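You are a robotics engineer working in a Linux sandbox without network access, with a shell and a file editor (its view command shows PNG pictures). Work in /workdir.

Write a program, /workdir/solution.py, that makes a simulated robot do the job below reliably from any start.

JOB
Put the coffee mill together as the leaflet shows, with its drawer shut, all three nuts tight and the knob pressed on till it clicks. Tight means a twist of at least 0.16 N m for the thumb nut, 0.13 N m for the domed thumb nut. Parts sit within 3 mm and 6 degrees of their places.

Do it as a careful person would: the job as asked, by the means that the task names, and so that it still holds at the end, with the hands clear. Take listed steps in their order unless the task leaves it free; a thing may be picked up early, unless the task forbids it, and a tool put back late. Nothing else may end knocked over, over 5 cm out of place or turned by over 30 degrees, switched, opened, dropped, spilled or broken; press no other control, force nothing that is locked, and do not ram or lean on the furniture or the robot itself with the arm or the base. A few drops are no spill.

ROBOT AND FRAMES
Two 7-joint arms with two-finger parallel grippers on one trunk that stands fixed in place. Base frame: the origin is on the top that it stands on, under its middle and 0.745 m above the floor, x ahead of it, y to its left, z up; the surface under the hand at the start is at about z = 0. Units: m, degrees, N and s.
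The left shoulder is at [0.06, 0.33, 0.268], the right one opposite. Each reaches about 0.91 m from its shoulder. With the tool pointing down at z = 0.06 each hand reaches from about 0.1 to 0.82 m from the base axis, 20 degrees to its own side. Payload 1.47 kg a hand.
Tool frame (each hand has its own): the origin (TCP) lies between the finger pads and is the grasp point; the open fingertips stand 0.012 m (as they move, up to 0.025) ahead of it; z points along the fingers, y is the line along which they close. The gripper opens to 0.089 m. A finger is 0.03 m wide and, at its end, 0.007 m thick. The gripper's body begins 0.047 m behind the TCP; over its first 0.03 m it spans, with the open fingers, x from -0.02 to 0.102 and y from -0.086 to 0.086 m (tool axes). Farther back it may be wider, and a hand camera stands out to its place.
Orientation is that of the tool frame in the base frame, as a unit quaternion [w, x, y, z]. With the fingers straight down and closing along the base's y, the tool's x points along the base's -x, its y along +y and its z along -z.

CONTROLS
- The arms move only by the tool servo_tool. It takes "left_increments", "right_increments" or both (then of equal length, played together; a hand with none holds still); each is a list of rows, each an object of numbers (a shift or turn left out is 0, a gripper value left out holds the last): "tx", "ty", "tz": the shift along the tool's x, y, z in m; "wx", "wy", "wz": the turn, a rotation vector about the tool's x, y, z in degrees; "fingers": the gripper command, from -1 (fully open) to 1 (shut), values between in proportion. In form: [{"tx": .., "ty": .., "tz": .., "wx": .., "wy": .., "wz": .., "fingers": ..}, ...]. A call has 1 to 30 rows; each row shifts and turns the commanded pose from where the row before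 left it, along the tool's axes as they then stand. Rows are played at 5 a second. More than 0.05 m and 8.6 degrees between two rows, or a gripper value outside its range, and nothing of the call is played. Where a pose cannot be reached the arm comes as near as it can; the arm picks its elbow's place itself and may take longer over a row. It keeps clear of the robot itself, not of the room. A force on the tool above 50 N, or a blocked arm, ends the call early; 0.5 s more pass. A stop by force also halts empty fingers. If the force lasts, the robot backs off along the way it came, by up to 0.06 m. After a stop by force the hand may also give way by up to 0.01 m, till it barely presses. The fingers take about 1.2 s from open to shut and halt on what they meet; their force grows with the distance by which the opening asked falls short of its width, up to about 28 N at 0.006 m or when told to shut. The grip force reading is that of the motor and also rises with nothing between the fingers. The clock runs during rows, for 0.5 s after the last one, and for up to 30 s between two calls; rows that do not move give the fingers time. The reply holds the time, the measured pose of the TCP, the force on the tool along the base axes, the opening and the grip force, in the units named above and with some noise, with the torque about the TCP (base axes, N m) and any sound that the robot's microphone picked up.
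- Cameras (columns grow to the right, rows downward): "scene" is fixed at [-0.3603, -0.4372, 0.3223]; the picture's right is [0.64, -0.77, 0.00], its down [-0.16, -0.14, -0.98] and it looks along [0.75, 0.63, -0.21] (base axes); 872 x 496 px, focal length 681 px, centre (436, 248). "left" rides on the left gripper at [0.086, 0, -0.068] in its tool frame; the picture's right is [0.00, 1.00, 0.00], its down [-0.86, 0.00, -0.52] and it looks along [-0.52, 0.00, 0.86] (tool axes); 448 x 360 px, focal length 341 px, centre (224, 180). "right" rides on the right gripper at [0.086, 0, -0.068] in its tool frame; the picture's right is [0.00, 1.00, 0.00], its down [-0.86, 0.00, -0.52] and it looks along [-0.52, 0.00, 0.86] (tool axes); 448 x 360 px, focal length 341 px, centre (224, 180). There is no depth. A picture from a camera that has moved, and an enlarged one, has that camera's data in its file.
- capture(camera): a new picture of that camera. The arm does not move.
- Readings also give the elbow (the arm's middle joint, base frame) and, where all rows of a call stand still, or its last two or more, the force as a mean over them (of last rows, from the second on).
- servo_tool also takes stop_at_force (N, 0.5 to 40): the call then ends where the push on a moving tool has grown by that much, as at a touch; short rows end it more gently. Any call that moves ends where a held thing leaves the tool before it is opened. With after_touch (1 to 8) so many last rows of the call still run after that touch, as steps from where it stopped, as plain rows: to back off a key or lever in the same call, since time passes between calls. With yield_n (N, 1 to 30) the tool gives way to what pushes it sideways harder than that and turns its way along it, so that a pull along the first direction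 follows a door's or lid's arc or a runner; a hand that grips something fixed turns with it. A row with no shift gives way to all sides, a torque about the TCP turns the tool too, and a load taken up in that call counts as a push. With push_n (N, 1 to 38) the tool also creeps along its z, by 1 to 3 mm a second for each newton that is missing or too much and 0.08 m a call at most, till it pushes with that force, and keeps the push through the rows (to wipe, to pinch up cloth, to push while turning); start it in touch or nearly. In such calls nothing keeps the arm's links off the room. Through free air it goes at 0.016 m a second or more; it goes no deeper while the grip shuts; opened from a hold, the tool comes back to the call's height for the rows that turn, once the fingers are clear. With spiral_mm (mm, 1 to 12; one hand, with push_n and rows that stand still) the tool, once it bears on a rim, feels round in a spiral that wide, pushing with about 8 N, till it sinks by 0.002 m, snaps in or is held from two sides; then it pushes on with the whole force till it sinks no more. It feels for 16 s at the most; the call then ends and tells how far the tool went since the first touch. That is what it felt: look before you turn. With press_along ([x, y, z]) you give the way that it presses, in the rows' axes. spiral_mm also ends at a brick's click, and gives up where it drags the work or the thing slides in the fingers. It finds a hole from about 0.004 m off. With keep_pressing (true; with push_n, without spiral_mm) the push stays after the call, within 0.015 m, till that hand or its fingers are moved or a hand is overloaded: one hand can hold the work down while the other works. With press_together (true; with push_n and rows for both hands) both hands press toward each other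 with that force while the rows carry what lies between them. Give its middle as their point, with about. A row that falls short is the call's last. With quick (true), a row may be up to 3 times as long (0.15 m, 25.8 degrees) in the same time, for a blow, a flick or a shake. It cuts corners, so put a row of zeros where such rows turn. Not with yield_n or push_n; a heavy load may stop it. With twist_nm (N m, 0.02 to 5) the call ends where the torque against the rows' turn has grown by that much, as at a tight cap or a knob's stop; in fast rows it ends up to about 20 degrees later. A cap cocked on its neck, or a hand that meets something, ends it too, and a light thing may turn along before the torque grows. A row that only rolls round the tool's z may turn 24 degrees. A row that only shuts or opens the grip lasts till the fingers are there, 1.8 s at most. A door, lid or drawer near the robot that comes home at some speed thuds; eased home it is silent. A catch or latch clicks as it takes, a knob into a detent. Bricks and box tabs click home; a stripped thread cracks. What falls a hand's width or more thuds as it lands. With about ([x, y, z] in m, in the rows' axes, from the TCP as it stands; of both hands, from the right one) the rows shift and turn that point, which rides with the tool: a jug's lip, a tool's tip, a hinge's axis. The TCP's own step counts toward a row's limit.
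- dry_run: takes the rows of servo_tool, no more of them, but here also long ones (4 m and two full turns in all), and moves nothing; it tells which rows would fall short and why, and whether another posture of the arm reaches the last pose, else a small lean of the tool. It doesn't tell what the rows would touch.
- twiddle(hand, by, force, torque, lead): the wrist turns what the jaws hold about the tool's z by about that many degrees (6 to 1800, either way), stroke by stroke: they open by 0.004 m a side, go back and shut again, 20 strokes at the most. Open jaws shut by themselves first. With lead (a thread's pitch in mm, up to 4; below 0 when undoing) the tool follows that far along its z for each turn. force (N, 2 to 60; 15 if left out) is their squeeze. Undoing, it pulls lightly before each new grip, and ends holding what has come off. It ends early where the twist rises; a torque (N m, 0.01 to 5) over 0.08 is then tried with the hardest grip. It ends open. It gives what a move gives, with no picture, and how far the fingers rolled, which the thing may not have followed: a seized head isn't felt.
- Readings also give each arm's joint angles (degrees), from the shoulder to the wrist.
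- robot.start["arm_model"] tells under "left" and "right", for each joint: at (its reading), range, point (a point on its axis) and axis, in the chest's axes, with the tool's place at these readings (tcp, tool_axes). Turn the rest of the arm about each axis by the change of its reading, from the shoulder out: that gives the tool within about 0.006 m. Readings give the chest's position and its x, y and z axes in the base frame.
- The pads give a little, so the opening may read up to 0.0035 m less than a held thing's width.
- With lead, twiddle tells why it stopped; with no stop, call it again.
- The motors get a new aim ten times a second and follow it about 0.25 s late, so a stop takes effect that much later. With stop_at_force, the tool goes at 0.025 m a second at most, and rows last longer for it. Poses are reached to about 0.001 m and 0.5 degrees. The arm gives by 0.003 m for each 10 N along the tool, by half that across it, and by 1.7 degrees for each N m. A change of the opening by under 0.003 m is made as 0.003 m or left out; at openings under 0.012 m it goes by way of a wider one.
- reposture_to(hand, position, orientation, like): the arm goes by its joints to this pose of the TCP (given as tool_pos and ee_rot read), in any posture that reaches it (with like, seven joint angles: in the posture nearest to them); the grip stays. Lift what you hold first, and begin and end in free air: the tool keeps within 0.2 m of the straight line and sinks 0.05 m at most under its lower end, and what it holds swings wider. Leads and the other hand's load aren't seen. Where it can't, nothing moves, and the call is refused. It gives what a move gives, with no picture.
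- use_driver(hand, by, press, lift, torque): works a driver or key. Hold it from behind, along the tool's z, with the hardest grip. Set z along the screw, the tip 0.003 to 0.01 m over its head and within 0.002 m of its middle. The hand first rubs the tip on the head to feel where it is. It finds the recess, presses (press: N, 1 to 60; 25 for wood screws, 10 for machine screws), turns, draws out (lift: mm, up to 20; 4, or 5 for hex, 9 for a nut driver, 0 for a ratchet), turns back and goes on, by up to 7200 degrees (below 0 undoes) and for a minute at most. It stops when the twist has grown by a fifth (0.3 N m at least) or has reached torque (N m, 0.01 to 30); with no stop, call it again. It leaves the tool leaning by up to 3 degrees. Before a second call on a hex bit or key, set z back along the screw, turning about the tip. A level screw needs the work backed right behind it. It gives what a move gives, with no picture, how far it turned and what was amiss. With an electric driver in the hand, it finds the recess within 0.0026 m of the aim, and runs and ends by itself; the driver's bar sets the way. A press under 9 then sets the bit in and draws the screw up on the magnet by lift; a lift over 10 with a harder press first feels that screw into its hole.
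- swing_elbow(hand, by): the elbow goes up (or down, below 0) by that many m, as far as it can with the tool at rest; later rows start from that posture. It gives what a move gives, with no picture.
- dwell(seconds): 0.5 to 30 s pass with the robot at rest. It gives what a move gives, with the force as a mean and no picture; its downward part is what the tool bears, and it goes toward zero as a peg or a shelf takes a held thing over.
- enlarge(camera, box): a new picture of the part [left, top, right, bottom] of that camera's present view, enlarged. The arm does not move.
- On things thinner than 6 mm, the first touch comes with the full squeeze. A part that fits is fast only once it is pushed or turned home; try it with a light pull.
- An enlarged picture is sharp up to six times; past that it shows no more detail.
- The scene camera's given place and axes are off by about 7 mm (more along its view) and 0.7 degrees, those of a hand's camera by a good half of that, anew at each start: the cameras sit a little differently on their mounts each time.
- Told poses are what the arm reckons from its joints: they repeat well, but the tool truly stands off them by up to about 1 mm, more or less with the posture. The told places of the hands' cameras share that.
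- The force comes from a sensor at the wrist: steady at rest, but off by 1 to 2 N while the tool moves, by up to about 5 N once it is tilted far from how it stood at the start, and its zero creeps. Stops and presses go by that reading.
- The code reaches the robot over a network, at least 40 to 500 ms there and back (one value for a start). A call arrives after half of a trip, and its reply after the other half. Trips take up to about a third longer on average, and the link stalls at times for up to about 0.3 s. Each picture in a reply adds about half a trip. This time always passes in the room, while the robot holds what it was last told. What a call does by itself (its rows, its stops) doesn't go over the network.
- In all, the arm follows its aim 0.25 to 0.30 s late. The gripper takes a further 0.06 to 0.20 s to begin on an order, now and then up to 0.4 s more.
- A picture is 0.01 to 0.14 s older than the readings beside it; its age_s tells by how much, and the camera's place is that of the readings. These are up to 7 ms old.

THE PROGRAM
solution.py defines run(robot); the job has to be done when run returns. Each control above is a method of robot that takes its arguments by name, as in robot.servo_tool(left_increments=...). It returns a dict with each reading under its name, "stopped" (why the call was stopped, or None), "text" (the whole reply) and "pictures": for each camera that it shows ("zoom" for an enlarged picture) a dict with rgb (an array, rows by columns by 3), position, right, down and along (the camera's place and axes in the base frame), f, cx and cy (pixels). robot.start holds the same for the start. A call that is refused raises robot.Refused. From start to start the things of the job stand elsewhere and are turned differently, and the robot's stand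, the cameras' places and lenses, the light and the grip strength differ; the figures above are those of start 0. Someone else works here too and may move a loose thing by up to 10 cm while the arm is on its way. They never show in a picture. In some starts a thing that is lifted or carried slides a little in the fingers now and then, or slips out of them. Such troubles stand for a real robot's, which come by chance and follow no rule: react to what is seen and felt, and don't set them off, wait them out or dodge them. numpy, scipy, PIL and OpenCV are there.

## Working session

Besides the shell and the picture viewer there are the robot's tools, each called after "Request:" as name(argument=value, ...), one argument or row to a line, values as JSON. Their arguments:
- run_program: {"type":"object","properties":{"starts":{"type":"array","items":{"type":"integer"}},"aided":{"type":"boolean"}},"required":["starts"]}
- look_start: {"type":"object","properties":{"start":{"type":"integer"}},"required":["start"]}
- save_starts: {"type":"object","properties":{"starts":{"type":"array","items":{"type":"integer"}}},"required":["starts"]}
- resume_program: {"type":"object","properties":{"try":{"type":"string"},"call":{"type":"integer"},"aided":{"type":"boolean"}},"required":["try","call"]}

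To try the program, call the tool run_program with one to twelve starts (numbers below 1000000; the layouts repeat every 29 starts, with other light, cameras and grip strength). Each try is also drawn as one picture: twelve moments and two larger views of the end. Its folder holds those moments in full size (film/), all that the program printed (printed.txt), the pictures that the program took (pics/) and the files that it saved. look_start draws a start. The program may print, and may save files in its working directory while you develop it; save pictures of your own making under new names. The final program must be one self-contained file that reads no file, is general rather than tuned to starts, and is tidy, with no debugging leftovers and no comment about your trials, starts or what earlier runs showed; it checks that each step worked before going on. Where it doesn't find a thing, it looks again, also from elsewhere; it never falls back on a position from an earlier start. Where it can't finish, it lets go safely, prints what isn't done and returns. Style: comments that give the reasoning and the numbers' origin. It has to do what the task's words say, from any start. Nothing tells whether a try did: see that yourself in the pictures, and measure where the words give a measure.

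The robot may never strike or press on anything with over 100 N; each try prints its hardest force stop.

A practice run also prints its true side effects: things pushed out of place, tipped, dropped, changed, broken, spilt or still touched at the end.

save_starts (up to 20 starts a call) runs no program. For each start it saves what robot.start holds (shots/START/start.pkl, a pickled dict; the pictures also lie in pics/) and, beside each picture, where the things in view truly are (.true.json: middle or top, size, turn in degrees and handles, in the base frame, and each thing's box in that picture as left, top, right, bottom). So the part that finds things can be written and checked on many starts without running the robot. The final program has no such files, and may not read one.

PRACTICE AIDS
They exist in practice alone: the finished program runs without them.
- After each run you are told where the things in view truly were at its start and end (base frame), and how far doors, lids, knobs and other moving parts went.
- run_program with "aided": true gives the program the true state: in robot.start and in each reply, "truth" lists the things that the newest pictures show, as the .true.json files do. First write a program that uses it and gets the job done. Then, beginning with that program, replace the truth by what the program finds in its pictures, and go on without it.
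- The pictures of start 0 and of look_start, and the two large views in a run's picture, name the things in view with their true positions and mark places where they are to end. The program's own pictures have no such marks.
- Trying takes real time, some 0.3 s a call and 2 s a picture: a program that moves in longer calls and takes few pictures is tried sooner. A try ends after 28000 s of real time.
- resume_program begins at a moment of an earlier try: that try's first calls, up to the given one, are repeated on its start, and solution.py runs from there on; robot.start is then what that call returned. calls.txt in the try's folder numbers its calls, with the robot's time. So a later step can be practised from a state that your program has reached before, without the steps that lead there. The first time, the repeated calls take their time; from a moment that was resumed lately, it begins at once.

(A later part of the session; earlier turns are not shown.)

```bash
cd /workdir; sed -n 260,490p src/g_work.py
```

```text
        trace("case", round(sure, 2), (pose - scene.case.pose)[:3, 3], rotvec(pose @ inv(scene.case.pose))[2], show=(pictures, [(CASE, pose)]))
        if sure > 0.45:
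            scene.move_mill(pose)
        return sure > 0.45

    def look_at_mill(self, hand, focus, radius):
        """Measures the case from where the hand is, and gives enlarged pictures of the focus."""
        top = apply(self.scene.case.pose, CASE_TOP * Z)
        wide, close = self.look_sideways(hand, [(top, 110), (focus, radius)])
        if not self.measure_case(wide, hand.part) and not self.measure_case(self.look_closer(top, 110, hand, []), hand.part):
            self.look_for(self.scene.case, top)
            raise Setback("the case has moved")
        return close

    # ---- picking up ----

    def pick(self, part, plan):
        hand, shape, part.pose = plan.hand, part.shape, plan.start
        trace("plan", part.name, plan.hand.name, round(plan.cost, 1), "tilt", round(angle((part.pose @ plan.grip)[:3, 2], -Z)), "grip", plan.grip[:3, 3], plan.spread)
        part.failures.append((hand, part.pose @ plan.grip))
        self.park(self.other(hand))
        self.travel(hand, part.pose @ plan.grip @ shift(z=-STAND_OFF))
        hand.open_to(plan.width + plan.spread)
        pictures, = self.look_sideways(hand, [(part.middle, shape.radius + 8)])
        sure, pose = self.measure(part, pictures)
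        trace("before pick", round(sure, 2), apply(pose, shape.middle) - part.middle, round(tilt_of(pose), 1), show=(pictures, [(shape, pose)]))
        tool = pose @ plan.grip
        far, turned = apart(tool, part.pose @ plan.grip)
        part.pose = pose
        if sure < 0.45 or far > 6 or turned > 10:
            part.failures.pop()
            part.pose = self.scene.rested(shape, pose)
            if sure < 0.45:
                part.lose()
            raise Setback(f"the {part.name} isn't where it was")
        hand.move(tool @ shift(z=-STAND_OFF), step=15.0)
        blocked = hand.feel(tool, 6.0, 5.0)
        if not blocked or apart(hand.pose, tool)[0] < 2:
            hand.align(hand.pose @ shift(z=-0.7) if blocked else tool)
            hand.open_to(0)
            hand.wait(0.2)
        trace("gripped", blocked, hand.opening, plan.width, hand.read("wrist_force"))
        # The pads give by up to 3.5 mm.
        if not max(plan.width - 4.5, 0.4) < hand.opening < plan.width + 2.5:
            hand.open_to(plan.width + plan.spread)
            hand.move(hand.pose @ shift(z=-STAND_OFF), step=15.0)
            raise Setback(f"the grip on the {part.name} failed")
        # The shutting fingers draw the part to their middle.
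        hand.hold = shift(y=-(inv(hand.pose) @ tool)[1, 3]) @ inv(hand.pose) @ pose
        hand.part, hand.gripped = part, hand.opening
        hand.last_seen = self.see_in_hand(hand, hand.hold, slack=(2, 1, 2, 3, 6, 3))
        part.failures.pop()
        hand.move(shift(z=20) @ hand.pose, step=8.0)

    def see_in_hand(self, hand, near, search=False, slack=(2, 0.2, 2, 0.5, 6, 1)):
        """The belief in the held part's pose as the hand's camera shows it, and that pose in the tool frame.

        Between flat pads a part can only slide in their plane, and swing round the line across them.
        """
        shape = hand.part.shape
        picture = hand.look(apply(hand.pose @ near, shape.middle), shape.radius + 10)
        tool = picture.tool
        picture.blockers = fingers(tool, hand.opening) + self.scene.blockers(hand.part)
        starts = [tool @ near]
        if search:
            shifts = lattice(1.5, (-12, 12), (0, 0), (-6, 15)) @ tool[:3, :3].T
            swung = [spun(starts[0], apply(tool, 18 * Z), by * tool[:3, 1]) for by in range(-18, 19, 6)]
            merits = [scan(shape, pose, shifts, [picture], 1.2) for pose in swung]
            starts += [shift(shifts[merits[i].argmax()]) @ swung[i] for i in np.argsort(-np.max(merits, 1))[:4]]
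        poses = [fit(shape, pose, [picture], (2.5, 1.5, 1, 0.6, 0.4, 0.3), slack, (), tool[:3, :3]) for pose in starts]
        # A big swing needs good evidence.
        sure, pose = max(((agreement(shape, pose, [picture]), pose) for pose in poses),
                         key=lambda found: found[0] - apart(found[1], starts[0])[1] / 150)
        trace("in hand", round(sure, 2), apply(inv(tool) @ pose, shape.middle) - apply(near, shape.middle), rotvec(inv(tool) @ pose @ inv(near)), show=([picture], [(shape, pose)]))
        return sure, inv(tool) @ pose

    def slide_seen(self, hand):
        """The belief and the pose that the camera gives for the held part, if that has slid in the fingers."""
        sure_before, before = hand.last_seen
        sure, seen = self.see_in_hand(hand, before)
        if sure < 0.85 * sure_before:
            sure, seen = self.see_in_hand(hand, before, search=True)
        centre = shift(hand.part.shape.middle)
        far, turned = apart(seen @ centre, before @ centre)
        # One picture places a part to about 0.7 mm and 1.5 degrees.
        return (sure, seen) if (far > 1.8 or turned > 4) and sure > 0.65 * sure_before else None

    def has_slid(self, hand):
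        """Tells whether the held part has slid in the fingers, and allows for it."""
        slid = self.slide_seen(hand)
        if slid:
            hand.hold, hand.last_seen = slid[1] @ inv(hand.last_seen[1]) @ hand.hold, slid
            hand.part.pose = hand.pose @ hand.hold
        return bool(slid)

    # ---- putting down ----

    def hover(self, hand, seat, index):
        """Brings the held part to the start of the seat's way, and measures both."""
        def go():
            self.travel(hand, seat.pose(index, seat.way[0]) @ inv(hand.hold))

        go()
        if self.has_slid(hand):
            go()
        if seat.base not in self.scene.mill:
            return
        close = self.look_at_mill(hand, seat.pose(index)[:3, 3], hand.part.shape.radius + 12)
        for thing in (seat.base, *seat.beside):
            slack, blockers = (1, 1, 1, 0.01, 0.01, 2 if thing.shape in (CRANK, BRIDGE) else 0.01), self.scene.blockers(thing, hand.part)
            pose = fit(thing.shape, thing.pose, close, (2.5, 1.5, 1, 0.6, 0.4), slack, blockers)
            trace("base", thing.name, round(agreement(thing.shape, pose, close, blockers), 2), (pose - thing.pose)[:3, 3], rotvec(pose @ inv(thing.pose))[2], show=(close, [(thing.shape, pose)]))
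            if thing is self.scene.case:
                self.scene.move_mill(pose)
            thing.pose = pose
        self.has_slid(hand)

    def lower(self, hand, seat, index):
        """Lowers the held part on to its seat by feel."""
        shape = hand.part.shape

        def tool(step=np.eye(4)):
            return seat.pose(index, step) @ inv(hand.hold)

        def short():
            return (hand.pose - tool())[2, 3]

        def rise():
            hand.move(raised(hand.pose, tool(seat.way[0])[2, 3]), 8.0)

        for doubt in (True, False):
            hand.align(tool(seat.way[0]))
            met = hand.feel(tool(seat.way[-1]), 4.0, 5.0)
            if doubt and self.slide_seen(hand):
                # Down here the mill hides much of the part, and there is no room to set it right.
                rise()
                self.has_slid(hand)
                continue
            if not met:
                hand.align(tool(seat.way[-1]))
                met = hand.feel(shift(z=-seat.beyond) @ tool(), 4.0, 3.0)
            trace("fed", met, (hand.pose - tool())[:3, 3])
            break
        if seat.base not in self.scene.mill:
            return
        for count, (aside, round_by) in enumerate(feeling_round(shape)):
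            if short() < SEATED:
                return
            hand.move(shift(z=2.5) @ hand.pose)
            if count % 6 == 0 and self.slide_seen(hand):
                break
            there = shift(aside) @ spun(tool(), apply(seat.pose(index), shape.middle), round_by * Z)
            hand.align(shift(z=short()) @ there)
            hand.feel(shift(z=-4) @ there, 4.0, 2.0)
            trace("felt round", aside, round_by, (hand.pose - tool())[:3, 3], hand.read("wrist_force"))
        if short() > SEATED:
            hand.part.failures.append((hand, tool()))
            rise()
            raise Setback(f"the {hand.part.name} doesn't go on")

    def let_go(self, hand):
        part, tool = hand.part, hand.pose
        _, spread = room_to_grip(tool, hand.gripped, (part.shape, part.pose), self.scene.solids(part))
        hand.part = None
        hand.open_to(hand.gripped + (spread or 7))
        hand.move(tool @ shift(z=-STAND_OFF), step=12.0)

    def planner(self, part, pose=None):
        return Planner(self.scene, self.hands, part, part.pose if pose is None else pose)

    def rests(self, part, keep_off):
        """Ways to set the part down, each as its cost, a seat on the table, and the poses that the part settles in.

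        Leaning fingers reach the table before a small part does.  Then the part is let go a few mm above
        it and up to 15 degrees askew, which is far from the 39 or more at which a squat one would tip over.
        """
        def at(spot, pose, drop=0.0):
            return shift(spot + (drop - lowest(shape, pose)) * Z - apply(pose, shape.middle) * [1, 1, 0]) @ pose

        def handy(place):
            # To stand the part up, a hand has to come leaning halfway over from its top.
            leaning = shift(place[:3, 3]) @ turn(Z, heading(place[:, 2])) @ turn(Y, min(45, tilt_of(place)))
            return min(hand.strain(leaning @ turn(Z, spin) @ DOWN) for hand in self.hands for spin in (0, 180)) < 1.6

        shape, table, spots_free = part.shape, Thing("table", None, np.eye(4)), self.scene.free_spots(part, keep_off)
        upright = [] if shape is SPINDLE else [np.eye(4)]
        sideways = [turn(axis, 90) for axis in ((Y, -Y, X, -X) if shape.period else (Y,))]
        manners = [(0.0, [0])] + [(drop, [0, -15, 15]) for drop in (5.0, 10.0) if shape in (NUT, DOME, WHEEL, RING)]
        for attitudes in (upright, sideways):
            ways = itertools.product(spots_free, any_way_round(np.eye(4)), attitudes)
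            ways = [(spot, spin, pose) for spot, spin, pose in ways if handy(at(spot, spin @ pose))]
            for drop, skews in manners:
                places = [at(spot, spin @ turn(Y, skew) @ pose, drop) for spot, spin, pose in ways for skew in skews]
                seat = Seat(table, places, [(0, 0, 35), (0, 0, 6)], beyond=0.0 if drop else 4.0)
                yield drop / 3, seat, [at(spot, spin @ pose) for spot, spin, pose in ways for _ in skews]

    def resting_plan(self, planner, keep_off, most=COSTLIEST, goal=None):
        """The best seat on the table with its plan.  If the part is to go on to a goal, that has to be possible too.

        Failing that, it will do if the part then lies much nearer to upright.
        """
        part, best, second_best = planner.part, (None, None), (None, None)
        for extra, seat, settled in self.rests(part, keep_off):
            tried = []
            while len(tried) < 6:
                fresh = [i for i, pose in enumerate(settled) if all(apart(pose, old) > (30, 0) or apart(pose, old)[1] > 40 for old in tried)]
                plan = planner.plan(seat, most - extra, fresh)
                if not plan:
                    break
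                tried.append(settled[plan.index])
                onward = self.planner(part, tried[-1]).plan(goal, most) if goal else plan
                if onward:
                    best, most = (seat, plan), max(plan.cost + extra, onward.cost) - 0.7
                elif not second_best[0] and tilt_of(tried[-1]) < tilt_of(part.pose) - 40:
                    second_best = seat, plan
                if most < 4:
                    return best
        return best if best[0] or most < COSTLIEST else second_best

    def look_again(self, part):
        """A part that is set down may roll or tip, so it is looked for anew where it was let go."""
        scene, shape, middle = self.scene, part.shape, part.middle
        part.lose()
        pictures, blockers = self.look_closer(middle, shape.radius + 22), scene.blockers()
        sure, pose = recognise(shape, middle[:2], pictures, (0, 20 if shape.period else 180), blockers)
        trace("set down", part.name, round(sure, 2), apply(pose, shape.middle) - middle, round(tilt_of(pose)), show=(pictures, [(shape, pose)]))
        if sure > scene.SURE:
            part.pose = scene.rested(shape, pose)
```

```bash
cd /workdir; sed -n 1,270p src/h_job.py
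```

```text
# ---------------------------------------------------------------------------------------------
# The job.
# ---------------------------------------------------------------------------------------------
CRANK_HEADING = -90.0  # in the mill's frame: along the bridge, to the right as seen from the drawer
TRIES = 12             # for each part; setting it down to take it anew counts as one
SNUG = 0.05            # N m: clear of a free thread's drag, and under the 0.08 from which twiddle grips hard
TIGHT = {NUT: 0.22, DOME: 0.19}  # N m: 0.06 over what is asked, for the sensor's drift
PITCH = 1.0            # of all three threads


class Job(Bench):
    def __init__(self, robot):
        super().__init__(robot)
        (self.drawer, self.spindle, _, self.hopper, self.bridge, *self.nuts, _, _, _,
         self.crank, self.dome, self.knob) = self.scene.parts
        self.finishes = {DRAWER: self.shut_drawer, NUT: self.tighten_nuts, DOME: self.tighten_dome, KNOB: self.press_knob}

    def in_mill(self, part):
        return inv(self.scene.case.pose) @ part.pose

    def squared(self, part):
        """The mill's axes at the origin of a round part, in that part's frame."""
        return turn(-rotvec(self.in_mill(part)))

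    def crank_at(self, to):
        """The crank's pose when it lies level on the spindle with that heading in the mill's frame."""
        return self.spindle.pose @ self.squared(self.spindle) @ shift(z=89.6) @ turn(Z, to)

    def seat_for(self, part):
        """The heights follow from the parts' sizes.  Each way begins clear above all that the part goes over."""
        case, shape = self.scene.case, part.shape
        taken = [other.due for other in self.scene.mill[1:] if other.shape is shape]

        def lowered(base, places, high, low, rest=0.0, beside=()):
            return Seat(base, places, [(0, 0, high), (0, 0, low)], rest, beside)

        if shape is DRAWER:
            # It is let go while the fingers on its sides are still clear of the case.
            return Seat(case, [shift(-CASE_HALF - 48.5, 0, PLINTH_TOP)], [(-53, 0, 20), (-53, 0, 1.2), (0, 0, 1.2)])
        if shape is SPINDLE:
            return lowered(case, any_way_round(shift(z=52.6)), 45, 17)
        if shape is RING:
            return lowered(case, any_way_round(shift(z=66.3)), 108, 28)
        if shape is HOPPER:
            return lowered(case, any_way_round(shift(z=CASE_TOP)), 95, 18)
        if shape is BRIDGE:
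            return lowered(case, [shift(z=122) @ turn(Z, spin) for spin in (0, 180)], 55, 23)
        if shape is NUT:
            posts = [y for y in (-POST_Y, POST_Y) if not any(y * due[1, 3] > 0 for due in taken)]
            return lowered(case, [place for y in posts for place in any_way_round(shift(0, y, 130))], 38, 10, 6.0)
        if shape is LID:
            # It has 1 mm of play toward the bridge and 1.3 mm in the hopper's rim, so it goes midway.
            sides = [spin for spin in (0, 180) if not any(turn(Z, spin)[0, 0] * due[0, 0] > 0 for due in taken)]
            bridge = self.in_mill(self.bridge)
            midway = self.squared(self.hopper) @ shift((bridge - self.in_mill(self.hopper))[0, 3] / 2, 0, 34.8)
            places = [midway @ turn(Z, wrap(heading(bridge[:, 0]), 180) + spin) for spin in sides]
            return lowered(self.hopper, places, 45, 19, beside=[self.bridge])
        if shape is WHEEL:
            return lowered(self.spindle, any_way_round(shift(z=77.4)), 50, 38)
        if shape is CRANK:
            # A loose crank sags, unless it lies along the bridge, where a thumb nut bears it.
            to = min((CRANK_HEADING, -CRANK_HEADING), key=lambda to: self.holder_for(to)[0] + 4 * (to != CRANK_HEADING))
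            return lowered(self.spindle, [inv(self.spindle.pose) @ self.crank_at(to)], 38, 26)
        if shape is DOME:
            return lowered(self.spindle, any_way_round(shift(z=101.2)), 28, 10, 5.8)
        return lowered(self.crank, any_way_round(shift(CRANK_ARM, 0, 11)), 36, 15, 1.5)

    # ---- bringing a part to its seat ----

    def keep_off(self):
        """Nothing is set down where the drawer has yet to pass."""
        if self.drawer.due is not None:
            return []
        seat = self.seat_for(self.drawer)
        return [(DRAWER, seat.pose(0, step)) for step in seat.way]

    def carry(self, part, seat, plan):
        hand = plan.hand
        if not hand.part:
            self.pick(part, plan)
        try:
            self.hover(hand, seat, plan.index)
        except Setback:
            part.failures.append((hand, (seat.pose(plan.index) if hand.part else plan.start) @ plan.grip))
            raise
        if seat.beside:
            seat.places = self.seat_for(part).places
        (self.slide_in if len(seat.way) > 2 else self.lower)(hand, seat, plan.index)
        self.let_go(hand)
        part.failures = []
        if seat.base not in self.scene.mill:
            self.look_again(part)

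    def bring(self, part):
        """Puts the part on the mill, or else does what makes that possible next time."""
        if part is self.crank and part.middle[2] < CASE_TOP and not any(hand.part for hand in self.hands):
            self.set_square()
        seat, planner = self.seat_for(part), self.planner(part)
        plan = planner.plan(seat)
        # An awkward grip, or one that keeps failing, is worse than setting the part down to take it anew.
        limit = plan.cost - 2 if plan and len(part.failures) < 3 else COSTLIEST
        if limit > 4 and not self.in_the_way(part, seat):
            aside, moving = self.resting_plan(planner, self.keep_off(), limit, seat)
            if moving:
                trace("setting down", aside.pose(moving.index)[:3, 3], tilt_of(aside.pose(moving.index)), plan and plan.cost)
                return self.carry(part, aside, moving)
        if not plan:
            return self.make_room(part, seat)
        trace("to seat", part.name, round(plan.cost, 1), "tilt", round(angle((seat.pose(plan.index) @ plan.grip)[:3, 2], -Z)))
        for hand in self.hands:
            hand.heard = ""
        self.carry(part, seat, plan)
        part.due = inv(self.scene.case.pose) @ seat.base.pose @ seat.places[plan.index]

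    def loose(self, but):
        return [part for part in self.scene.parts if part.pose is not None and part.due is None and part is not but]

    def in_the_way(self, part, seat):
        sweep = seat.sweep(0, part.shape.skin[:700], 8) + 50 * Z
        return [other for other in self.loose(part) if gap(sweep, [(other.shape, shift(z=50) @ other.pose)]) < 18]

    def make_room(self, part, seat):
        """Sets aside what lies in the way to the seat or close by the part, or else pushes the part into the open."""
        def neighbours(nearest, farthest):
            loose = [(norm(o.middle - part.middle) - o.shape.radius - part.shape.radius, i, o) for i, o in enumerate(self.loose(part))]
            return [other for far, _, other in sorted(loose) if nearest <= far < farthest]

        held = [hand.part for hand in self.hands if hand.part]
        for other in held or self.in_the_way(part, seat) + neighbours(-np.inf, 30) + [None] + neighbours(30, 90):
            if other:
                keep_off = self.keep_off() + [(part.shape, part.pose)] * (other is not part)
                aside, moving = self.resting_plan(self.planner(other), keep_off)
                if moving:
                    trace("making room", other.name, aside.pose(moving.index)[:3, 3])
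                    return self.carry(other, aside, moving)
            if not held and other not in neighbours(-np.inf, 90) and self.nudge(other or part):
                return None
        part.lose()
        raise Setback(f"no way was found to handle the {part.name}")

    def pushes(self, part):
        """Shifts along the table that would bring the part into the open, the best first."""
        solids, body = self.scene.solids(part), apply(part.pose, part.shape.skin[:700])
        solids += self.keep_off() if part is not self.drawer else []
        room, options = min(0.0, gap(body + 1.5 * Z, solids)), []
        for bearing, far in itertools.product(range(0, 360, 15), (45, 75)):
            by = far * turn(Z, bearing)[:3, 0]
            end = part.middle + by
            # It may roll on a little, so there has to be bare wood ahead of it.
            if all(map(self.scene.is_bare, (end, end + 30 * unit(by)))):
                if all(gap(body + 1.5 * Z + t * by, solids) > room - 1 for t in np.linspace(0, 1, 12)):
                    tools = [shift(end) @ turn(Z, spin) @ DOWN for spin in (0, 90, 180, 270)]
                    strain = min(hand.strain(tool) for hand in self.hands for tool in tools)
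                    ring = end + (part.shape.radius + 5) * np.array([pose[:3, 0] for pose in any_way_round(np.eye(4))])
                    crowded = np.mean([gap(point[None] + 50 * Z, [(s, shift(z=50) @ p) for s, p in solids]) < 12 for point in ring])
                    options.append((min(strain, 4) + 10 * crowded + far / 100, bearing, by))
        return [by for cost, _, by in sorted(options, key=lambda option: option[:2]) if cost < 6]

    def nudge(self, part):
        """Pushes a part that can't be gripped where it lies with the shut fingers.  Tells whether there was a way."""
        if part.middle[2] > CASE_TOP:
            return False
        body, floor = apply(part.pose, part.shape.skin), lowest(part.shape, part.pose)
        for by in self.pushes(part)[:20]:
            frame, ways = shift(part.middle) @ turn(Z, heading(by)), []
            rear = apply(inv(frame), body)[:, 0].min()
            for lean, aside, spin, height in itertools.product((0, -20, 20), (0, -20, 20, -40, 40), range(0, 360, 90), (0.3, 0.9)):
                tool = turn(X, aside) @ turn(Y, lean) @ turn(Z, spin) @ DOWN @ shift(z=-tip_ahead(0))
                points = apply(tool, hull(0))
                points, low = points[points[:, 2] < part.shape.radius * 2], points[:, 2].min()
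                # The tips stand 5 mm behind the part, below its middle.
                tool = frame @ shift(rear - points[:, 0].max() - 5, 0, (floor - part.middle[2]) * (1 - height) - low) @ tool
                ways.append([shift(z=STAND_OFF) @ tool, tool, shift(by + 5 * unit(by)) @ tool])
            cost, hand, way = self.best_way(ways, 0, [part])
            trace("nudge", part.name, by, cost, hand and angle(way[1][:3, 2], -Z))
            if cost < 5:
                hand, way = self.begin([way], 0, [part], None)
                if not hand.feel(way[1], 5.0, 5.0):
                    hand.feel(way[2], 8.0, 4.0)
                part.pose = shift((hand.pose - way[1])[:3, 3] * [1, 1, 0]) @ part.pose
                hand.move(shift(z=STAND_OFF) @ hand.pose, step=12.0)
                hand.open_to(FULL_OPEN)
                self.look_again(part)
                return True
        return False

    def slide_in(self, hand, seat, index):
        """The drawer has 1.5 mm of headroom, so its height is found by setting its end on the plinth."""
        before, inward = seat.pose(index, seat.way[1]) @ inv(hand.hold), seat.base.pose[:3, 0]
        hand.align(shift(z=5) @ before)
        hand.feel(shift(z=-5) @ before, 2.5, 1.0)
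        trace("plinth", (hand.pose - before)[:3, 3], hand.read("wrist_force"))
        start = shift(z=hand.pose[2, 3] + 1.0 - before[2, 3]) @ before
        end = shift(-seat.way[1][0, 3] * inward) @ start
        hand.align(start)
        hand.feel(end, 4.0)
        trace("slid", (hand.pose - end)[:3, 3], hand.read("wrist_force"))
        if (end - hand.pose)[:3, 3] @ inward > 8:
            hand.part.failures.append((hand, end))
            hand.move(start, 5.0)
            raise Setback("the drawer doesn't go in")
        hand.feel(shift(z=-4) @ hand.pose, 2.5, 1.0)

    def measure_square(self):
        """How far the spindle has to be turned for its square to lie along the bridge."""
        spindle, blockers = self.spindle, self.scene.blockers(self.spindle)
        pictures = self.look_closer(apply(spindle.pose, SQUARE.middle), 14, blockers=blockers)
        poses = [fit(SQUARE, spindle.pose @ turn(Z, spin), pictures, (2, 1.2, 0.8, 0.5, 0.3, 0.2), (2, 2, 2, 0.1, 0.1, 20), blockers)
                 for spin in range(0, 90, 10)]
        sure, pose = max(((agreement(SQUARE, pose, pictures, blockers, 0.2), pose) for pose in poses), key=lambda f: f[0])
        trace("square", (pose - spindle.pose)[:3, 3], [(round(heading(p[:, 0]) % 90), round(agreement(SQUARE, p, pictures, blockers, 0.2), 2)) for p in poses], show=(pictures, [(SQUARE, pose)]))
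        if sure < 0.4:
            self.look_at_mill(self.hand_for(spindle.middle), spindle.middle, 60)
            raise Setback("the spindle's square wasn't made out")
        spindle.pose = pose
        return wrap(-heading(self.in_mill(spindle)[:, 0]), 90)

    def set_square(self):
        """The crank has 10 degrees of play on the square, so half of that is near enough."""
        for _ in range(3):
            by = self.measure_square()
            if abs(by) < 5:
                return
            grip = self.spindle.pose @ shift(z=93) @ DOWN @ shift(z=-tip_ahead(6.6))
            tools = [grip @ turn(Z, spin) for spin in (0, 90, 180, 270)]
            hand, (above, tool, _) = self.begin([[t @ shift(z=-30), t, t @ turn(Z, -by)] for t in tools], 20, [self.spindle])
            hand.align(above)
            hand.feel(tool, 5.0, 5.0)
            hand.align(tool)
            hand.open_to(0)
            hand.move(hand.pose @ turn(Z, -by))
            hand.open_to(20)
            hand.move(hand.pose @ shift(z=-STAND_OFF), step=12.0)
            self.spindle.pose = self.spindle.pose @ turn(Z, by)
        raise Setback("the spindle's square doesn't stay as it is turned")

    # ---- work with an empty hand ----

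    def best_way(self, ways, opening, touched, hands=None, also=()):
        """Of several ways (lists of tool poses) for an empty hand the best, as its cost, the hand and the way."""
        solids, points = self.scene.solids(*touched) + list(also), hull(round(opening))
        options = [(max(map(hand.strain, way)), hand, way) for way in ways for hand in hands or self.hands]
        best = (np.inf, None, None)
        for cost, hand, way in sorted(options, key=lambda option: option[0]):
            if cost < best[0]:
                sweep = np.vstack([apply(p, points) for a, b in zip(way, way[1:]) for p in between(a, b, 10)])
                cost += tightness(gap(sweep, solids, 5))
                if cost < best[0] and all(hand.fits(pose, solids) for pose in way):
                    best = cost, hand, way
        return best

    def begin(self, ways, opening, touched, hands=None):
        """Brings a hand to the start of the best of the ways."""
        _, hand, way = self.best_way(ways, opening, touched, hands)
        if not hand:
            raise Setback(f"no hand can get at the {touched[0].name}")
        if not hands:
            self.park(self.other(hand))
        hand.open_to(opening)
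        self.travel(hand, way[0])
        return hand, way

    def shut_drawer(self, drawer):
        """Pushes on the drawer's knob with the side of the shut fingers."""
        case = self.scene.case
        drawer.due = shift(-CASE_HALF, 0, PLINTH_TOP)
        out, inward = -CASE_HALF - (inv(case.pose) @ drawer.pose)[0, 3], case.pose[:3, 0]
        knob = case.pose @ drawer.due @ shift(-23.8, 0, 21.4)
        ways = []
        for lean, aside, spin in itertools.product((0, -15, -30), (0, -20, 20), range(0, 360, 30)):
```

```bash
cd /workdir; sed -n 270,540p src/h_job.py
```

```text
        for lean, aside, spin in itertools.product((0, -15, -30), (0, -20, 20), range(0, 360, 30)):
            tool = turn(X, aside) @ turn(Y, lean) @ turn(Z, spin) @ DOWN @ shift(z=8 - tip_ahead(0))
            points = apply(tool, hull(0))
            tool = knob @ shift(-points[norm(points[:, 1:], axis=1) < 7, 0].max()) @ tool
            ways.append([shift(along * inward) @ tool for along in (-out - 10, 2.0)])
        hand, (_, end) = self.begin(ways, 0, [drawer])
        hand.feel(end, 10.0)
        trace("pushed", hand.name, hand.pose[:3, 3] - end[:3, 3], hand.read("wrist_force"))
        drawer.pose = shift(min(0.0, (hand.pose - end)[:3, 3] @ inward + 2.0) * inward) @ case.pose @ drawer.due
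        hand.move(shift(-8 * inward) @ hand.pose, step=8.0)
        hand.move(shift(-10 * inward + 70 * Z) @ hand.pose)
        hand.open_to(FULL_OPEN)
        return None

    def turning_ways(self, nut):
        """The fingers come down to the foot of the knurl, and turn by up to 120 degrees either way."""
        site = nut.sites[0]
        grip = shift(nut.pose[:3, 3]) @ site.pose @ shift(z=site.band / 2 + (1.0 if nut.shape is NUT else -1.5) - tip_ahead(site.width))
        return [[tool @ shift(z=-STAND_OFF), tool, tool @ turn(Z, 120), tool, tool @ turn(Z, -120)] for tool in any_way_round(grip)]

    def screw_down(self, nut, torque, hands=None):
        """Turns the nut till the twist has risen to that torque.  If that is SNUG, it stops just short of its seat."""
        hand, way = self.begin(self.turning_ways(nut), nut.sites[0].width + 13, [nut], hands)
        pictures, = self.look_sideways(hand, [(nut.middle, 22)])
        sure, pose = self.measure(nut, pictures, (3, 3, 3, 4, 4, 0.01))
        trace("before turning", round(sure, 2), (inv(self.scene.case.pose @ nut.due) @ pose)[:3, 3], round(tilt_of(pose), 1), show=(pictures, [(nut.shape, pose)]))
        if sure < 0.4 or norm((pose - nut.pose)[:2, 3]) > 3 or tilt_of(pose) > 12:
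            hand.move(hand.pose @ shift(z=-20))
            self.inspect(nut)
            raise Setback(f"the {nut.name} isn't where it was")
        tool = shift(apply(pose, nut.shape.middle) - nut.middle) @ way[1]
        nut.pose = pose
        hand.move(tool @ shift(z=-STAND_OFF), step=15.0)
        hand.feel(tool, 5.0, 5.0)
        turns = (self.in_mill(nut) - nut.due)[2, 3] / PITCH + (2.5 if torque > SNUG else -0.6)
        sunk, stopped = 0.0, ""
        while turns > 0.1 and "torque asked" not in stopped:
            # The hand drifts by a few tenths of a mm in each turn, so it is set right after every second one.
            hand.align(shift(z=-sunk) @ tool)
            reply = hand.call("twiddle", hand=hand.name, by=360.0 * min(turns, 2), lead=PITCH, torque=torque)
            stopped, sunk = reply["stopped"] or "", (tool - hand.pose)[2, 3]
            turns -= 1 if stopped else 2
            trace("twiddle", reply["stopped"], (hand.pose - tool)[:3, 3], round(hand.roll(hand.pose)), hand.opening, hand.read("wrist_force"), [l for l in reply["text"].split("truth")[0].split("\n") if l.startswith(("fingers", "strokes", "sound"))], truth_of(nut.name))
        nut.pose = shift(z=-min(sunk, (self.in_mill(nut) - nut.due)[2, 3])) @ nut.pose
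        hand.move(hand.pose @ shift(z=-STAND_OFF), step=12.0)
        if torque > SNUG and "torque asked" not in stopped:
            raise Setback(f"the {nut.name} didn't get tight")
        return hand

    def tighten_nuts(self, nut):
        """A nut that is tightened alone tips the bridge up, so the first is only run down till the second is tight."""
        first, second = self.nuts
        if nut is first:
            return self.screw_down(nut, SNUG)
        self.inspect(second, self.screw_down(second, TIGHT[NUT]))
        hand = self.screw_down(first, TIGHT[NUT])
        self.inspect(first, hand)
        return hand

    def measure_crank(self):
        """The heading of the crank on the mill.  It may have been turned any way."""
        blockers = self.scene.blockers(self.crank, self.knob if self.knob.due is not None else None)
        pictures = self.look_closer(self.crank_at(0)[:3, 3], 92, blockers=[])
        self.measure_case(pictures, self.crank, self.knob)
        poses = sorted((self.crank_at(to) for to in range(0, 360, 3)),
                       key=lambda pose: -scan(CRANK, pose, np.zeros((1, 3)), pictures, 2.0, blockers)[0])
        sure, pose = settle(CRANK, poses[:4], pictures, blockers, (3, 3, 3, 4, 4, 6))
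        trace("crank", round(sure, 2), heading((inv(self.scene.case.pose) @ pose)[:, 0]), tilt_of(pose), truth_of("crank"), show=(pictures, [(CRANK, pose)]))
        if sure < 0.35:
            raise Setback("the crank wasn't made out")
        self.crank.pose = pose
        if self.knob.due is not None:
            self.knob.pose = pose @ shift(CRANK_ARM, 0, 11)
        return heading(self.in_mill(self.crank)[:, 0])

    def point_crank(self):
        """Turns the crank to its heading with the fingers loosely astride its arm."""
        for _ in range(4):
            by = wrap(CRANK_HEADING - self.measure_crank())
            if abs(by) < 2.5:
                return
            ways = []
            for spin, total in itertools.product((0, 180), (by, by - np.copysign(360, by))):
                # The fingers have 1.2 mm of play each side, which is 1.2 degrees at their outer edges.
                arc = np.linspace(0, total + np.copysign(1.2, total), int(abs(total) / 8) + 2)
                fork = shift(41, 0, 4.5) @ turn(Z, spin) @ DOWN @ shift(z=-tip_ahead(14))
                tools = [self.crank_at(CRANK_HEADING - by + t) @ fork for t in arc]
                ways.append([tools[0] @ shift(z=-STAND_OFF), *tools])
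            hand, way = self.begin(ways, 20, [self.crank, self.knob])
            hand.align(way[0])
            hand.feel(way[1], 5.0, 5.0)
            hand.open_to(14)
            hand.servo(rows_along([hand.pose, *way[1:]]) + [{}, {}], stop_at_force=8.0)
            hand.open_to(20)
            hand.move(hand.pose @ shift(z=-STAND_OFF), step=12.0)
        raise Setback("the crank doesn't stay as it is turned")

    def holder_for(self, to):
        """The cost, the hand, its way and its opening for stopping the crank when that has this heading.

        The fingers stand astride the crank's end or, shut, in its way.  They lean far over, so that
        the other hand has room to turn.
        """
        dome = Thing("", DOME, self.crank_at(to) @ shift(z=11), self.dome.sites)
        turning, options = self.turning_ways(dome), [(np.inf, None, None, 0)]
        swept = [(PALM, way[1]) for way in turning[::2]]
        for hand in self.hands:
            strain, turner, way = self.best_way(turning, 34, [self.dome, self.crank], [self.other(hand)])
            if not turner:
                continue
            other_arm = KDTree(turner.joints.bones(turner.plain_posture(way[0])))

            def arms_apart(tool):
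                angles = hand.plain_posture(tool) if hand.strain(tool) < np.inf else None
                return angles is not None and other_arm.query(hand.joints.bones(angles))[0].min() > 155

            for bearings, depth, opening in (((0, -15, 15), 9, 18.5), ((-90, -70, -110), -10, 0)):
                tools = [self.crank_at(to) @ shift(CRANK_ARM, 0, 7) @ turn(Z, bearing) @ turn(Y, lean) @ turn(Z, spin) @ DOWN
                         @ shift(z=depth - tip_ahead(opening)) for bearing in bearings for lean in (55, 66, 78) for spin in (0, 180)]
                ways = [[tool @ shift(z=-30), tool] for tool in filter(arms_apart, tools)]
                cost, _, way = self.best_way(ways, opening, [self.crank], [hand], swept)
                options.append((strain + cost, hand, way, opening))
        return min(options, key=lambda option: option[0])

    def tighten_dome(self, dome):
        """The spindle would turn along with the nut, so the other hand stops the crank."""
        cost, holder, way, opening = self.holder_for(self.measure_crank())
        if cost == np.inf:
            raise Setback("no hand can hold the crank")
        trace("holding", cost, holder.name, opening)
        self.park(self.other(holder))
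        holder.open_to(opening and opening + 7)
        self.travel(holder, way[0])
        try:
            holder.align(way[0])
            holder.feel(way[1], 5.0, 5.0)
            holder.open_to(opening)
            hand = self.screw_down(dome, TIGHT[DOME], [self.other(holder)])
        finally:
            holder.open_to(opening and opening + 7)
            holder.move(holder.pose @ shift(z=-50), step=12.0)
            self.park(holder)
        return hand

    def press_knob(self, knob):
        """Presses with the shut fingers, harder and harder, till it clicks."""
        def clicked():
            return any(sound in hand.heard for hand in self.hands for sound in ("snap", "click"))

        top = shift(knob.pose[:3, 3]) @ shift(z=KNOB.high[2]) @ DOWN @ shift(z=PAD_END - tip_ahead(0))
        hand, (_, end) = self.begin([[tool @ shift(z=-15), tool @ shift(z=4)] for tool in any_way_round(top)], 0, [knob])
        hand.feel(end, 3.0, 2.0)
        trace("on knob", (hand.pose - top)[:3, 3], truth_of("knob"))
        for force in (14.0, 26.0, 38.0):
            hand.servo([{}] * 10, push_n=force)
            trace("pressed", force, (hand.pose - top)[:3, 3], hand.read("wrist_force"), [h.heard for h in self.hands], truth_of("knob"))
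            if clicked():
                break
        # The arm gives under the push, so the first 10 mm or so of the way back only ease that.
        hand.servo(rows_along(between(hand.pose, hand.pose @ shift(z=-STAND_OFF - 10), 6.0)) + [{}, {}])
        hand.open_to(FULL_OPEN)
        self.measure_crank()
        if not clicked():
            self.inspect(knob)
            raise Setback("the knob didn't click")

    # ---- checking ----

    def misfit(self, part):
        """How far the part is from its place: the shift of its middle in the mill's frame, and the angle."""
        pose, due, middle = self.in_mill(part), part.due, part.shape.middle
        if part in (self.crank, self.knob):
            due = turn(Z, heading(apply(pose, middle)) - heading(apply(due, middle))) @ due
        return apply(pose, middle) - apply(due, middle), apart(pose, due)[1] if part.shape.period else tilt_of(pose)

    def inspect(self, part, hand=None):
        """Makes sure by pictures that the part sits in its place.  Before it is taken off, a second look is taken."""
        radius = part.shape.radius + 10
        for near in ([True] if hand else []) + [False]:
            if near:
                pictures = self.look_at_mill(hand, part.middle, radius)
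            else:
                point = apply(part.pose, (-10, 0, 25)) if part is self.drawer else part.middle
                both = self.look_closer(point, (radius, 130), hand, self.scene.blockers(part))
                self.measure_case(both[1::2])
                pictures = both[::2]
            sure, part.pose = self.measure(part, pictures, (3, 3, 3, 4, 4, 4))
            off, turned = self.misfit(part)
            trace("inspect", part.name, round(sure, 2), off, round(turned, 1), truth_of(part.name), show=(pictures, [(part.shape, part.pose)]))
            # A crank sags by up to 6 degrees till its nut is tight.
            sag = part is self.crank and not self.dome.done
            if sure > 0.4 and norm(off) < 2.5 + 1.5 * sag and turned < 4.5 + 3.5 * sag:
                return
        if sure <= 0.4:
            part.lose()
        elif part.shape not in self.finishes or norm(off[1:] if part is self.drawer else off[:2]) > 3:
            part.due = None
        raise Setback(f"the {part.name} doesn't sit right")

    def fit_part(self, part):
        """One try at a step of the leaflet.  Tells whether it is done."""
        if part.pose is None:
            self.look_for(part, self.scene.case.middle if part.missed_at is None else part.missed_at)
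        if part.due is None:
            self.bring(part)
        if part.due is None:
            return False
        hand = min(self.hands, key=lambda hand: norm(hand.pose[:3, 3] - part.middle))
        self.inspect(part, self.finishes[part.shape](part) if part.shape in self.finishes else hand)
        if part in (self.dome, self.knob):
            self.point_crank()
        return True

    def assemble(self):
        """Takes the steps in order.  If a part has come off again, it goes back to that step."""
        tries, doubt = collections.Counter(), None
        while todo := [part for part in self.scene.parts if not part.done]:
            part = todo[0]
            tries[part] += 1
            if tries[part] > TRIES:
                return
            try:
                if doubt is not None:
                    point, doubt = doubt, None
                    self.take_stock(point)
                part.done = self.fit_part(part)
                checkpoint(self, part)
            except (Setback, self.hands[0].robot.Refused) as setback:
                print(f"Trying again, as {setback}.")
                tries[part] += 4 * isinstance(setback, Lost)
                doubt = setback.point if isinstance(setback, Obstructed) else None
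            for part in self.scene.parts:
                part.done &= part.due is not None

    def stand_clear(self):
        """Sets down what is still held, and takes both hands out of the way."""
        for hand in sorted(self.hands, key=lambda hand: hand.pose[2, 3], reverse=True):
            for step in (self.set_aside, self.put_down, self.park):
                with contextlib.suppress(Setback, hand.robot.Refused):
                    if hand.part or step == self.park:
                        step(hand)

    def set_aside(self, hand):
        aside, moving = self.resting_plan(self.planner(hand.part), [])
        if moving:
            self.carry(hand.part, aside, moving)

    def put_down(self, hand):
        hand.feel(shift(z=-lowest(hand.part.shape, hand.part.pose) - 3) @ hand.pose, 4.0, 5.0)
        self.let_go(hand)


def run(robot):
    job = Job(robot)
    for _ in range(3):
        try:
            job.get_bearings()
        except (Setback, robot.Refused) as setback:
            print(f"Looking again, as {setback}.")
        else:
            checkpoint(job, None)
            job.assemble()
            break
    job.stand_clear()
    left = [part.name for part in job.scene.parts if not part.done]
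    print("Not fitted: " + ", ".join(left) + "." if left else "The mill is put together.")
```

```bash
cd /workdir; cat src/d_hand.py
```

```text
# ---------------------------------------------------------------------------------------------
# One arm: moving, feeling, gripping and looking.
# ---------------------------------------------------------------------------------------------
DOWN = turn(Y, 180)  # fingers straight down, camera toward the robot
CRUISING = 200.0     # an empty hand at this height clears the mill and all else that may have been moved


class Setback(Exception):
    """A step didn't go as meant.  It is tried again from a fresh look."""


class Obstructed(Setback):
    """Something is where nothing was known to be."""

    def __init__(self, point):
        super().__init__("a hand met something on its way down")
        self.point = point


class Lost(Setback):
    """A search of the whole table was in vain."""


def raised(tool, height):
    return shift(z=max(0.0, height - tool[2, 3])) @ tool


def twist_of(tool):
    """How far the tool is turned round the vertical, apart from its lean."""
    return heading((turn(swing(tool[:3, 2], -Z)) @ tool @ DOWN)[:2, 0])


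def camera_pose(target, distance, bearing, pitch):
    """The tool pose from which its camera looks at `target` along that bearing and down by `pitch`."""
    camera = turn(Z, bearing) @ turn(Y, pitch) @ turn(Y, 90) @ turn(Z, 90) @ shift(z=-distance)
    return shift(target) @ camera @ inv(CAMERA)


def rows_along(poses):
    rows = []
    for a, b in zip(poses, poses[1:]):
        step = inv(a) @ b
        rows.append(dict(zip(("tx", "ty", "tz", "wx", "wy", "wz"), map(float, (*step[:3, 3] / 1000, *rotvec(step))))))
    return rows


def apart(a, b):
    """How far two poses are from each other, in mm and in degrees."""
    return float(norm(a[:3, 3] - b[:3, 3])), float(norm(rotvec(a @ inv(b))))


def between(a, b, step):
    """Poses from a to b, at most `step` mm and 8 degrees apart."""
    far, by = b[:3, 3] - a[:3, 3], rotvec(b @ inv(a))
    count = int(max(norm(far) / step, norm(by) / 8)) + 2
    return [shift(t * far) @ spun(a, a[:3, 3], t * by) for t in np.linspace(0, 1, count)]


class Joints:
    """The arm's model."""

    def __init__(self, model, chest):
        self.at, self.axes, self.limits = (np.array(model[key], float) for key in ("at", "axis", "range"))
        self.points = 1000 * np.add(model["point"], chest)
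        self.tool = shift(1000 * np.add(model["tcp"], chest))
        self.tool[:3, :3] = Rotation.from_matrix(np.transpose(model["tool_axes"])).as_matrix()

    def chain(self, angles):
        """The tool's pose, and each joint's point and axis."""
        moved, points, axes = np.eye(4), [], []
        for point, axis, by in zip(self.points, self.axes, angles - self.at):
            points.append(apply(moved, point))
            axes.append(moved[:3, :3] @ axis)
            moved = moved @ spun(np.eye(4), point, axis * by)
        return moved @ self.tool, np.array(points), np.array(axes)

    def forward(self, angles):
        return self.chain(angles)[0]

    def bones(self, angles):
        """Points along the middle of the arm, which is about 100 mm thick."""
        tool, points, _ = self.chain(angles)
        corners = [*points[1:5], points[6], apply(tool, -120 * Z)]
        return np.vstack([np.linspace(a, b, int(norm(b - a) / 30) + 2) for a, b in zip(corners, corners[1:])])

    def solve(self, goal, angles):
        """Joint angles for that pose near the given ones, or None.  The upper arm's twist is changed last."""
        ease = np.array([1, 1, 0.2, 1, 1, 1, 1.0])
        for _ in range(40):
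            tool, points, axes = self.chain(angles)
            error = np.r_[(goal - tool)[:3, 3] / 5, rotvec(goal @ inv(tool))]
            if norm(error) < 0.2:
                return angles
            # How the tool shifts (in units of 5 mm) and turns per degree of each joint.
            rates = np.vstack([np.radians(np.cross(axes, tool[:3, 3] - points)).T / 5, axes.T])
            step = ease * np.linalg.lstsq(np.vstack([rates * ease, 0.05 * np.eye(7)]), np.r_[error, np.zeros(7)])[0]
            angles = np.clip(angles + step / max(1, norm(step) / 25), *(self.limits + [4, -4]).T)
        return None


class Hand:
    WRIST = (0, 0, -247)  # where the forearm comes to the tool's axis

    def __init__(self, robot, name, readings):
        self.robot, self.name, self.readings = robot, name, readings
        self.side = 1 if name == "left" else -1
        self.joints = Joints(robot.start["arm_model"][name], robot.start["chest position"])
        self.shoulder = self.joints.points[0]
        self.parking = shift(320, 450 * self.side, 330) @ turn(Z, 70 * self.side) @ DOWN
        self.mount, self.wood = np.eye(4), None
        self.error = np.zeros(3), np.zeros(3)  # the shift and the turn that the tool's readings lack
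        self.part, self.hold = None, None  # what it holds, and that part's pose in the tool frame
        self.gripped = 0.0                 # the opening at which it took that part
        self.last_seen = (0.0, None)       # the belief and the pose that its camera last gave for it
        self.heard = ""                    # the sounds during its moves

    def call(self, control, **arguments):
        reply = getattr(self.robot, control)(**arguments)
        self.readings.update(reply)
        self.heard += reply["text"].partition("heard:")[2].split("\n")[0]
        if self.part:
            self.part.pose = self.pose @ self.hold
            if self.opening < 0.5 * self.gripped:
                self.lose_grip()
        return reply

    def lose_grip(self):
        part, self.part = self.part, None
        part.lose()
        raise Setback(f"the {part.name} slipped out of the fingers")

    def read(self, what):
        return np.array(self.readings[f"{self.name}_{what}"], float)

    @property
    def reckoned(self):
        pose = shift(self.read("tool_pos") * 1000)
        pose[:3, :3] = Rotation.from_quat(np.roll(self.read("ee_rot"), -1)).as_matrix()
        return pose

    @property
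    def pose(self):
        pose = self.reckoned
        return shift(self.error[0]) @ spun(pose, pose[:3, 3], self.error[1])

    @property
    def opening(self):
        return float(np.clip(self.read("gripper_width") * 1000, 0, FULL_OPEN))

    def points(self):
        """Points on the hand and on what it holds, in the tool frame."""
        load = [apply(self.hold, self.part.shape.skin[:700])] if self.part else []
        return np.vstack([hull(round(self.opening)), *load])

    def solids(self):
        return [(PALM, self.pose), *fingers(self.pose, self.opening)]

    def bearing_to(self, tool):
        return heading(apply(tool, self.WRIST) - self.shoulder)

    def roll(self, tool):
        """About where the last joint stands for this pose.  It ends where the camera faces the shoulder."""
        return wrap(twist_of(tool) - self.bearing_to(tool) - 180)

    def stretch(self, tool):
        return norm(apply(tool, self.WRIST) - self.shoulder)

    def clear_of_robot(self, bones):
        """The robot won't bring an arm's middle line nearer than this to its mast, or to the other arm's base."""
        mast, base = (norm(bones[:, :2] - axis, axis=1).min() for axis in (0, self.shoulder[:2] * [1, -1]))
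        return mast > 115 and base > 210

    def strain(self, tool):
        """How awkward a pose is.  The elbow is fully bent at a stretch of 166 mm and straight near 710."""
        stretch, tilt = self.stretch(tool), angle(tool[:3, 2], -Z)
        roll, out = abs(self.roll(tool)), norm(apply(tool, self.WRIST)[:2] - self.shoulder[:2])
        if not 205 < stretch < 690 or tilt > 82 or roll > 168 or out < 150:
            return np.inf
        if not self.clear_of_robot(apply(tool, [self.WRIST, -120 * Z])):
            return np.inf
        over = np.array([(265 - stretch) / 35, (stretch - 600) / 40, (roll - 110) / 30, tilt / 40])
        return float((np.maximum(over, 0) ** 2).sum())

    def plain_posture(self, tool):
        """Joint angles for the pose with the elbow on top, from where all joints have room both ways."""
        for forearm in (0, 70, -70):
            guess = [-self.side * self.bearing_to(tool), 0, 0, 110, forearm, 80, self.side * self.roll(tool)]
            angles = self.joints.solve(tool, np.array(guess, float))
            if angles is not None and abs(angles[2]) < 50:
                return angles if self.clear_of_robot(self.joints.bones(angles)) else None
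        return None

    def keeps_off(self, angles, solids):
        """Whether there are such joint angles, and the arm above the hand then clears the table and the solids."""
        solids = [solid for solid in solids if solid[0] not in (FOOT, ARM_BASE)]
        return angles is not None and gap(self.joints.bones(angles)[:-4], solids, 65) > 62

    def fits(self, tool, solids):
        return self.keeps_off(self.plain_posture(tool), solids)

    def reposture(self, angles):
        goal = self.joints.forward(angles)
        try:
            reply = self.call("reposture_to", hand=self.name, position=(goal[:3, 3] / 1000).tolist(), like=angles.tolist(),
                              orientation=np.roll(Rotation.from_matrix(goal[:3, :3]).as_quat(), 1).tolist())
        except self.robot.Refused:
            return False
        if reply["stopped"]:
            self.wait(1.0)
            raise Setback(f"the {self.name} arm didn't get there ({reply['stopped']})")
        return True

    def reaches(self, *goals):
        rows = rows_along([self.pose, *goals])
        return "fall short" not in self.robot.dry_run(**{f"{self.name}_increments": rows})["text"]

    def servo(self, rows, **options):
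        for first in range(0, len(rows), 30):
            reply = self.call("servo_tool", **{f"{self.name}_increments": rows[first:first + 30]}, **options)
            if reply["stopped"]:
                break
        return reply

    def wait(self, seconds):
        return self.servo([{}] * round(5 * seconds))

    def move(self, goal, step=40.0):
        """Goes straight to the goal, with two still rows at the end for the arm to catch up."""
        reply = self.servo(rows_along(between(self.pose, goal, step)) + [{}, {}])
        if reply["stopped"] or apart(self.pose, goal)[0] > 12:
            self.wait(1.0)  # if the stop was for a slip, the fingers shut meanwhile
            raise Setback(f"the {self.name} arm didn't get there ({reply['stopped']})")

    def align(self, goal, within=0.3):
        """A move ends up to 1 mm off, but the readings tell by how much, so that is made up for.

        If something is in the way, each try would only press harder.
        """
        at_rest = self.read("wrist_force")
        for _ in range(4):
            far, turned = apart(self.pose, goal)
            if far < within and turned < 0.4 or norm(self.read("wrist_force") - at_rest) > 3:
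                break
            if self.servo(rows_along(between(self.pose, goal, 5.0)) + [{}, {}], stop_at_force=7.0)["stopped"]:
                break

    def feel(self, goal, force=5.0, step=4.0):
        """Goes toward the goal till something is in the way.  Tells whether it was."""
        return bool(self.servo(rows_along(between(self.pose, goal, step)), stop_at_force=force)["stopped"])

    def open_to(self, opening):
        self.servo([{"fingers": float(np.clip(1 - 2 * opening / FULL_OPEN, -1, 1))}])

    def look(self, target=None, radius=None):
        """A picture from where the hand is: the whole view, or enlarged to `radius` round `target`."""
        if target is None:
            told = self.robot.capture(camera=self.name)["pictures"][self.name]
        else:
            wide = self.robot.start["pictures"][self.name]
            size = np.array(wide["rgb"].shape[1::-1])
            p = apply(inv(self.pose @ CAMERA @ self.mount), target)
            # Enlarging gains nothing beyond six times.
            half = np.clip(wide["f"] * radius / p[2] / size[1], 1 / 12, 1 / 2) * size
            centre = np.clip(p[:2] / p[2] * wide["f"] + (wide["cx"], wide["cy"]), half, size - half)
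            corners = [int(round(c)) for c in (*(centre - half), *(centre + half))]
            told = self.robot.enlarge(camera=self.name, box=corners)["pictures"]["zoom"]
        # The tool's readings and the camera's place differ by up to 2 mm with the posture.  Things are
        # located from the camera's place, so the tool's pose is taken from it too.
        tool = told_pose(told) @ inv(CAMERA)
        self.error = (tool - self.reckoned)[:3, 3], rotvec(tool @ inv(self.reckoned))
        load = [(self.part.shape, tool @ self.hold)] if self.part else []
        return Picture(told, tool, self.mount, fingers(tool, self.opening) + load, self.wood)
```

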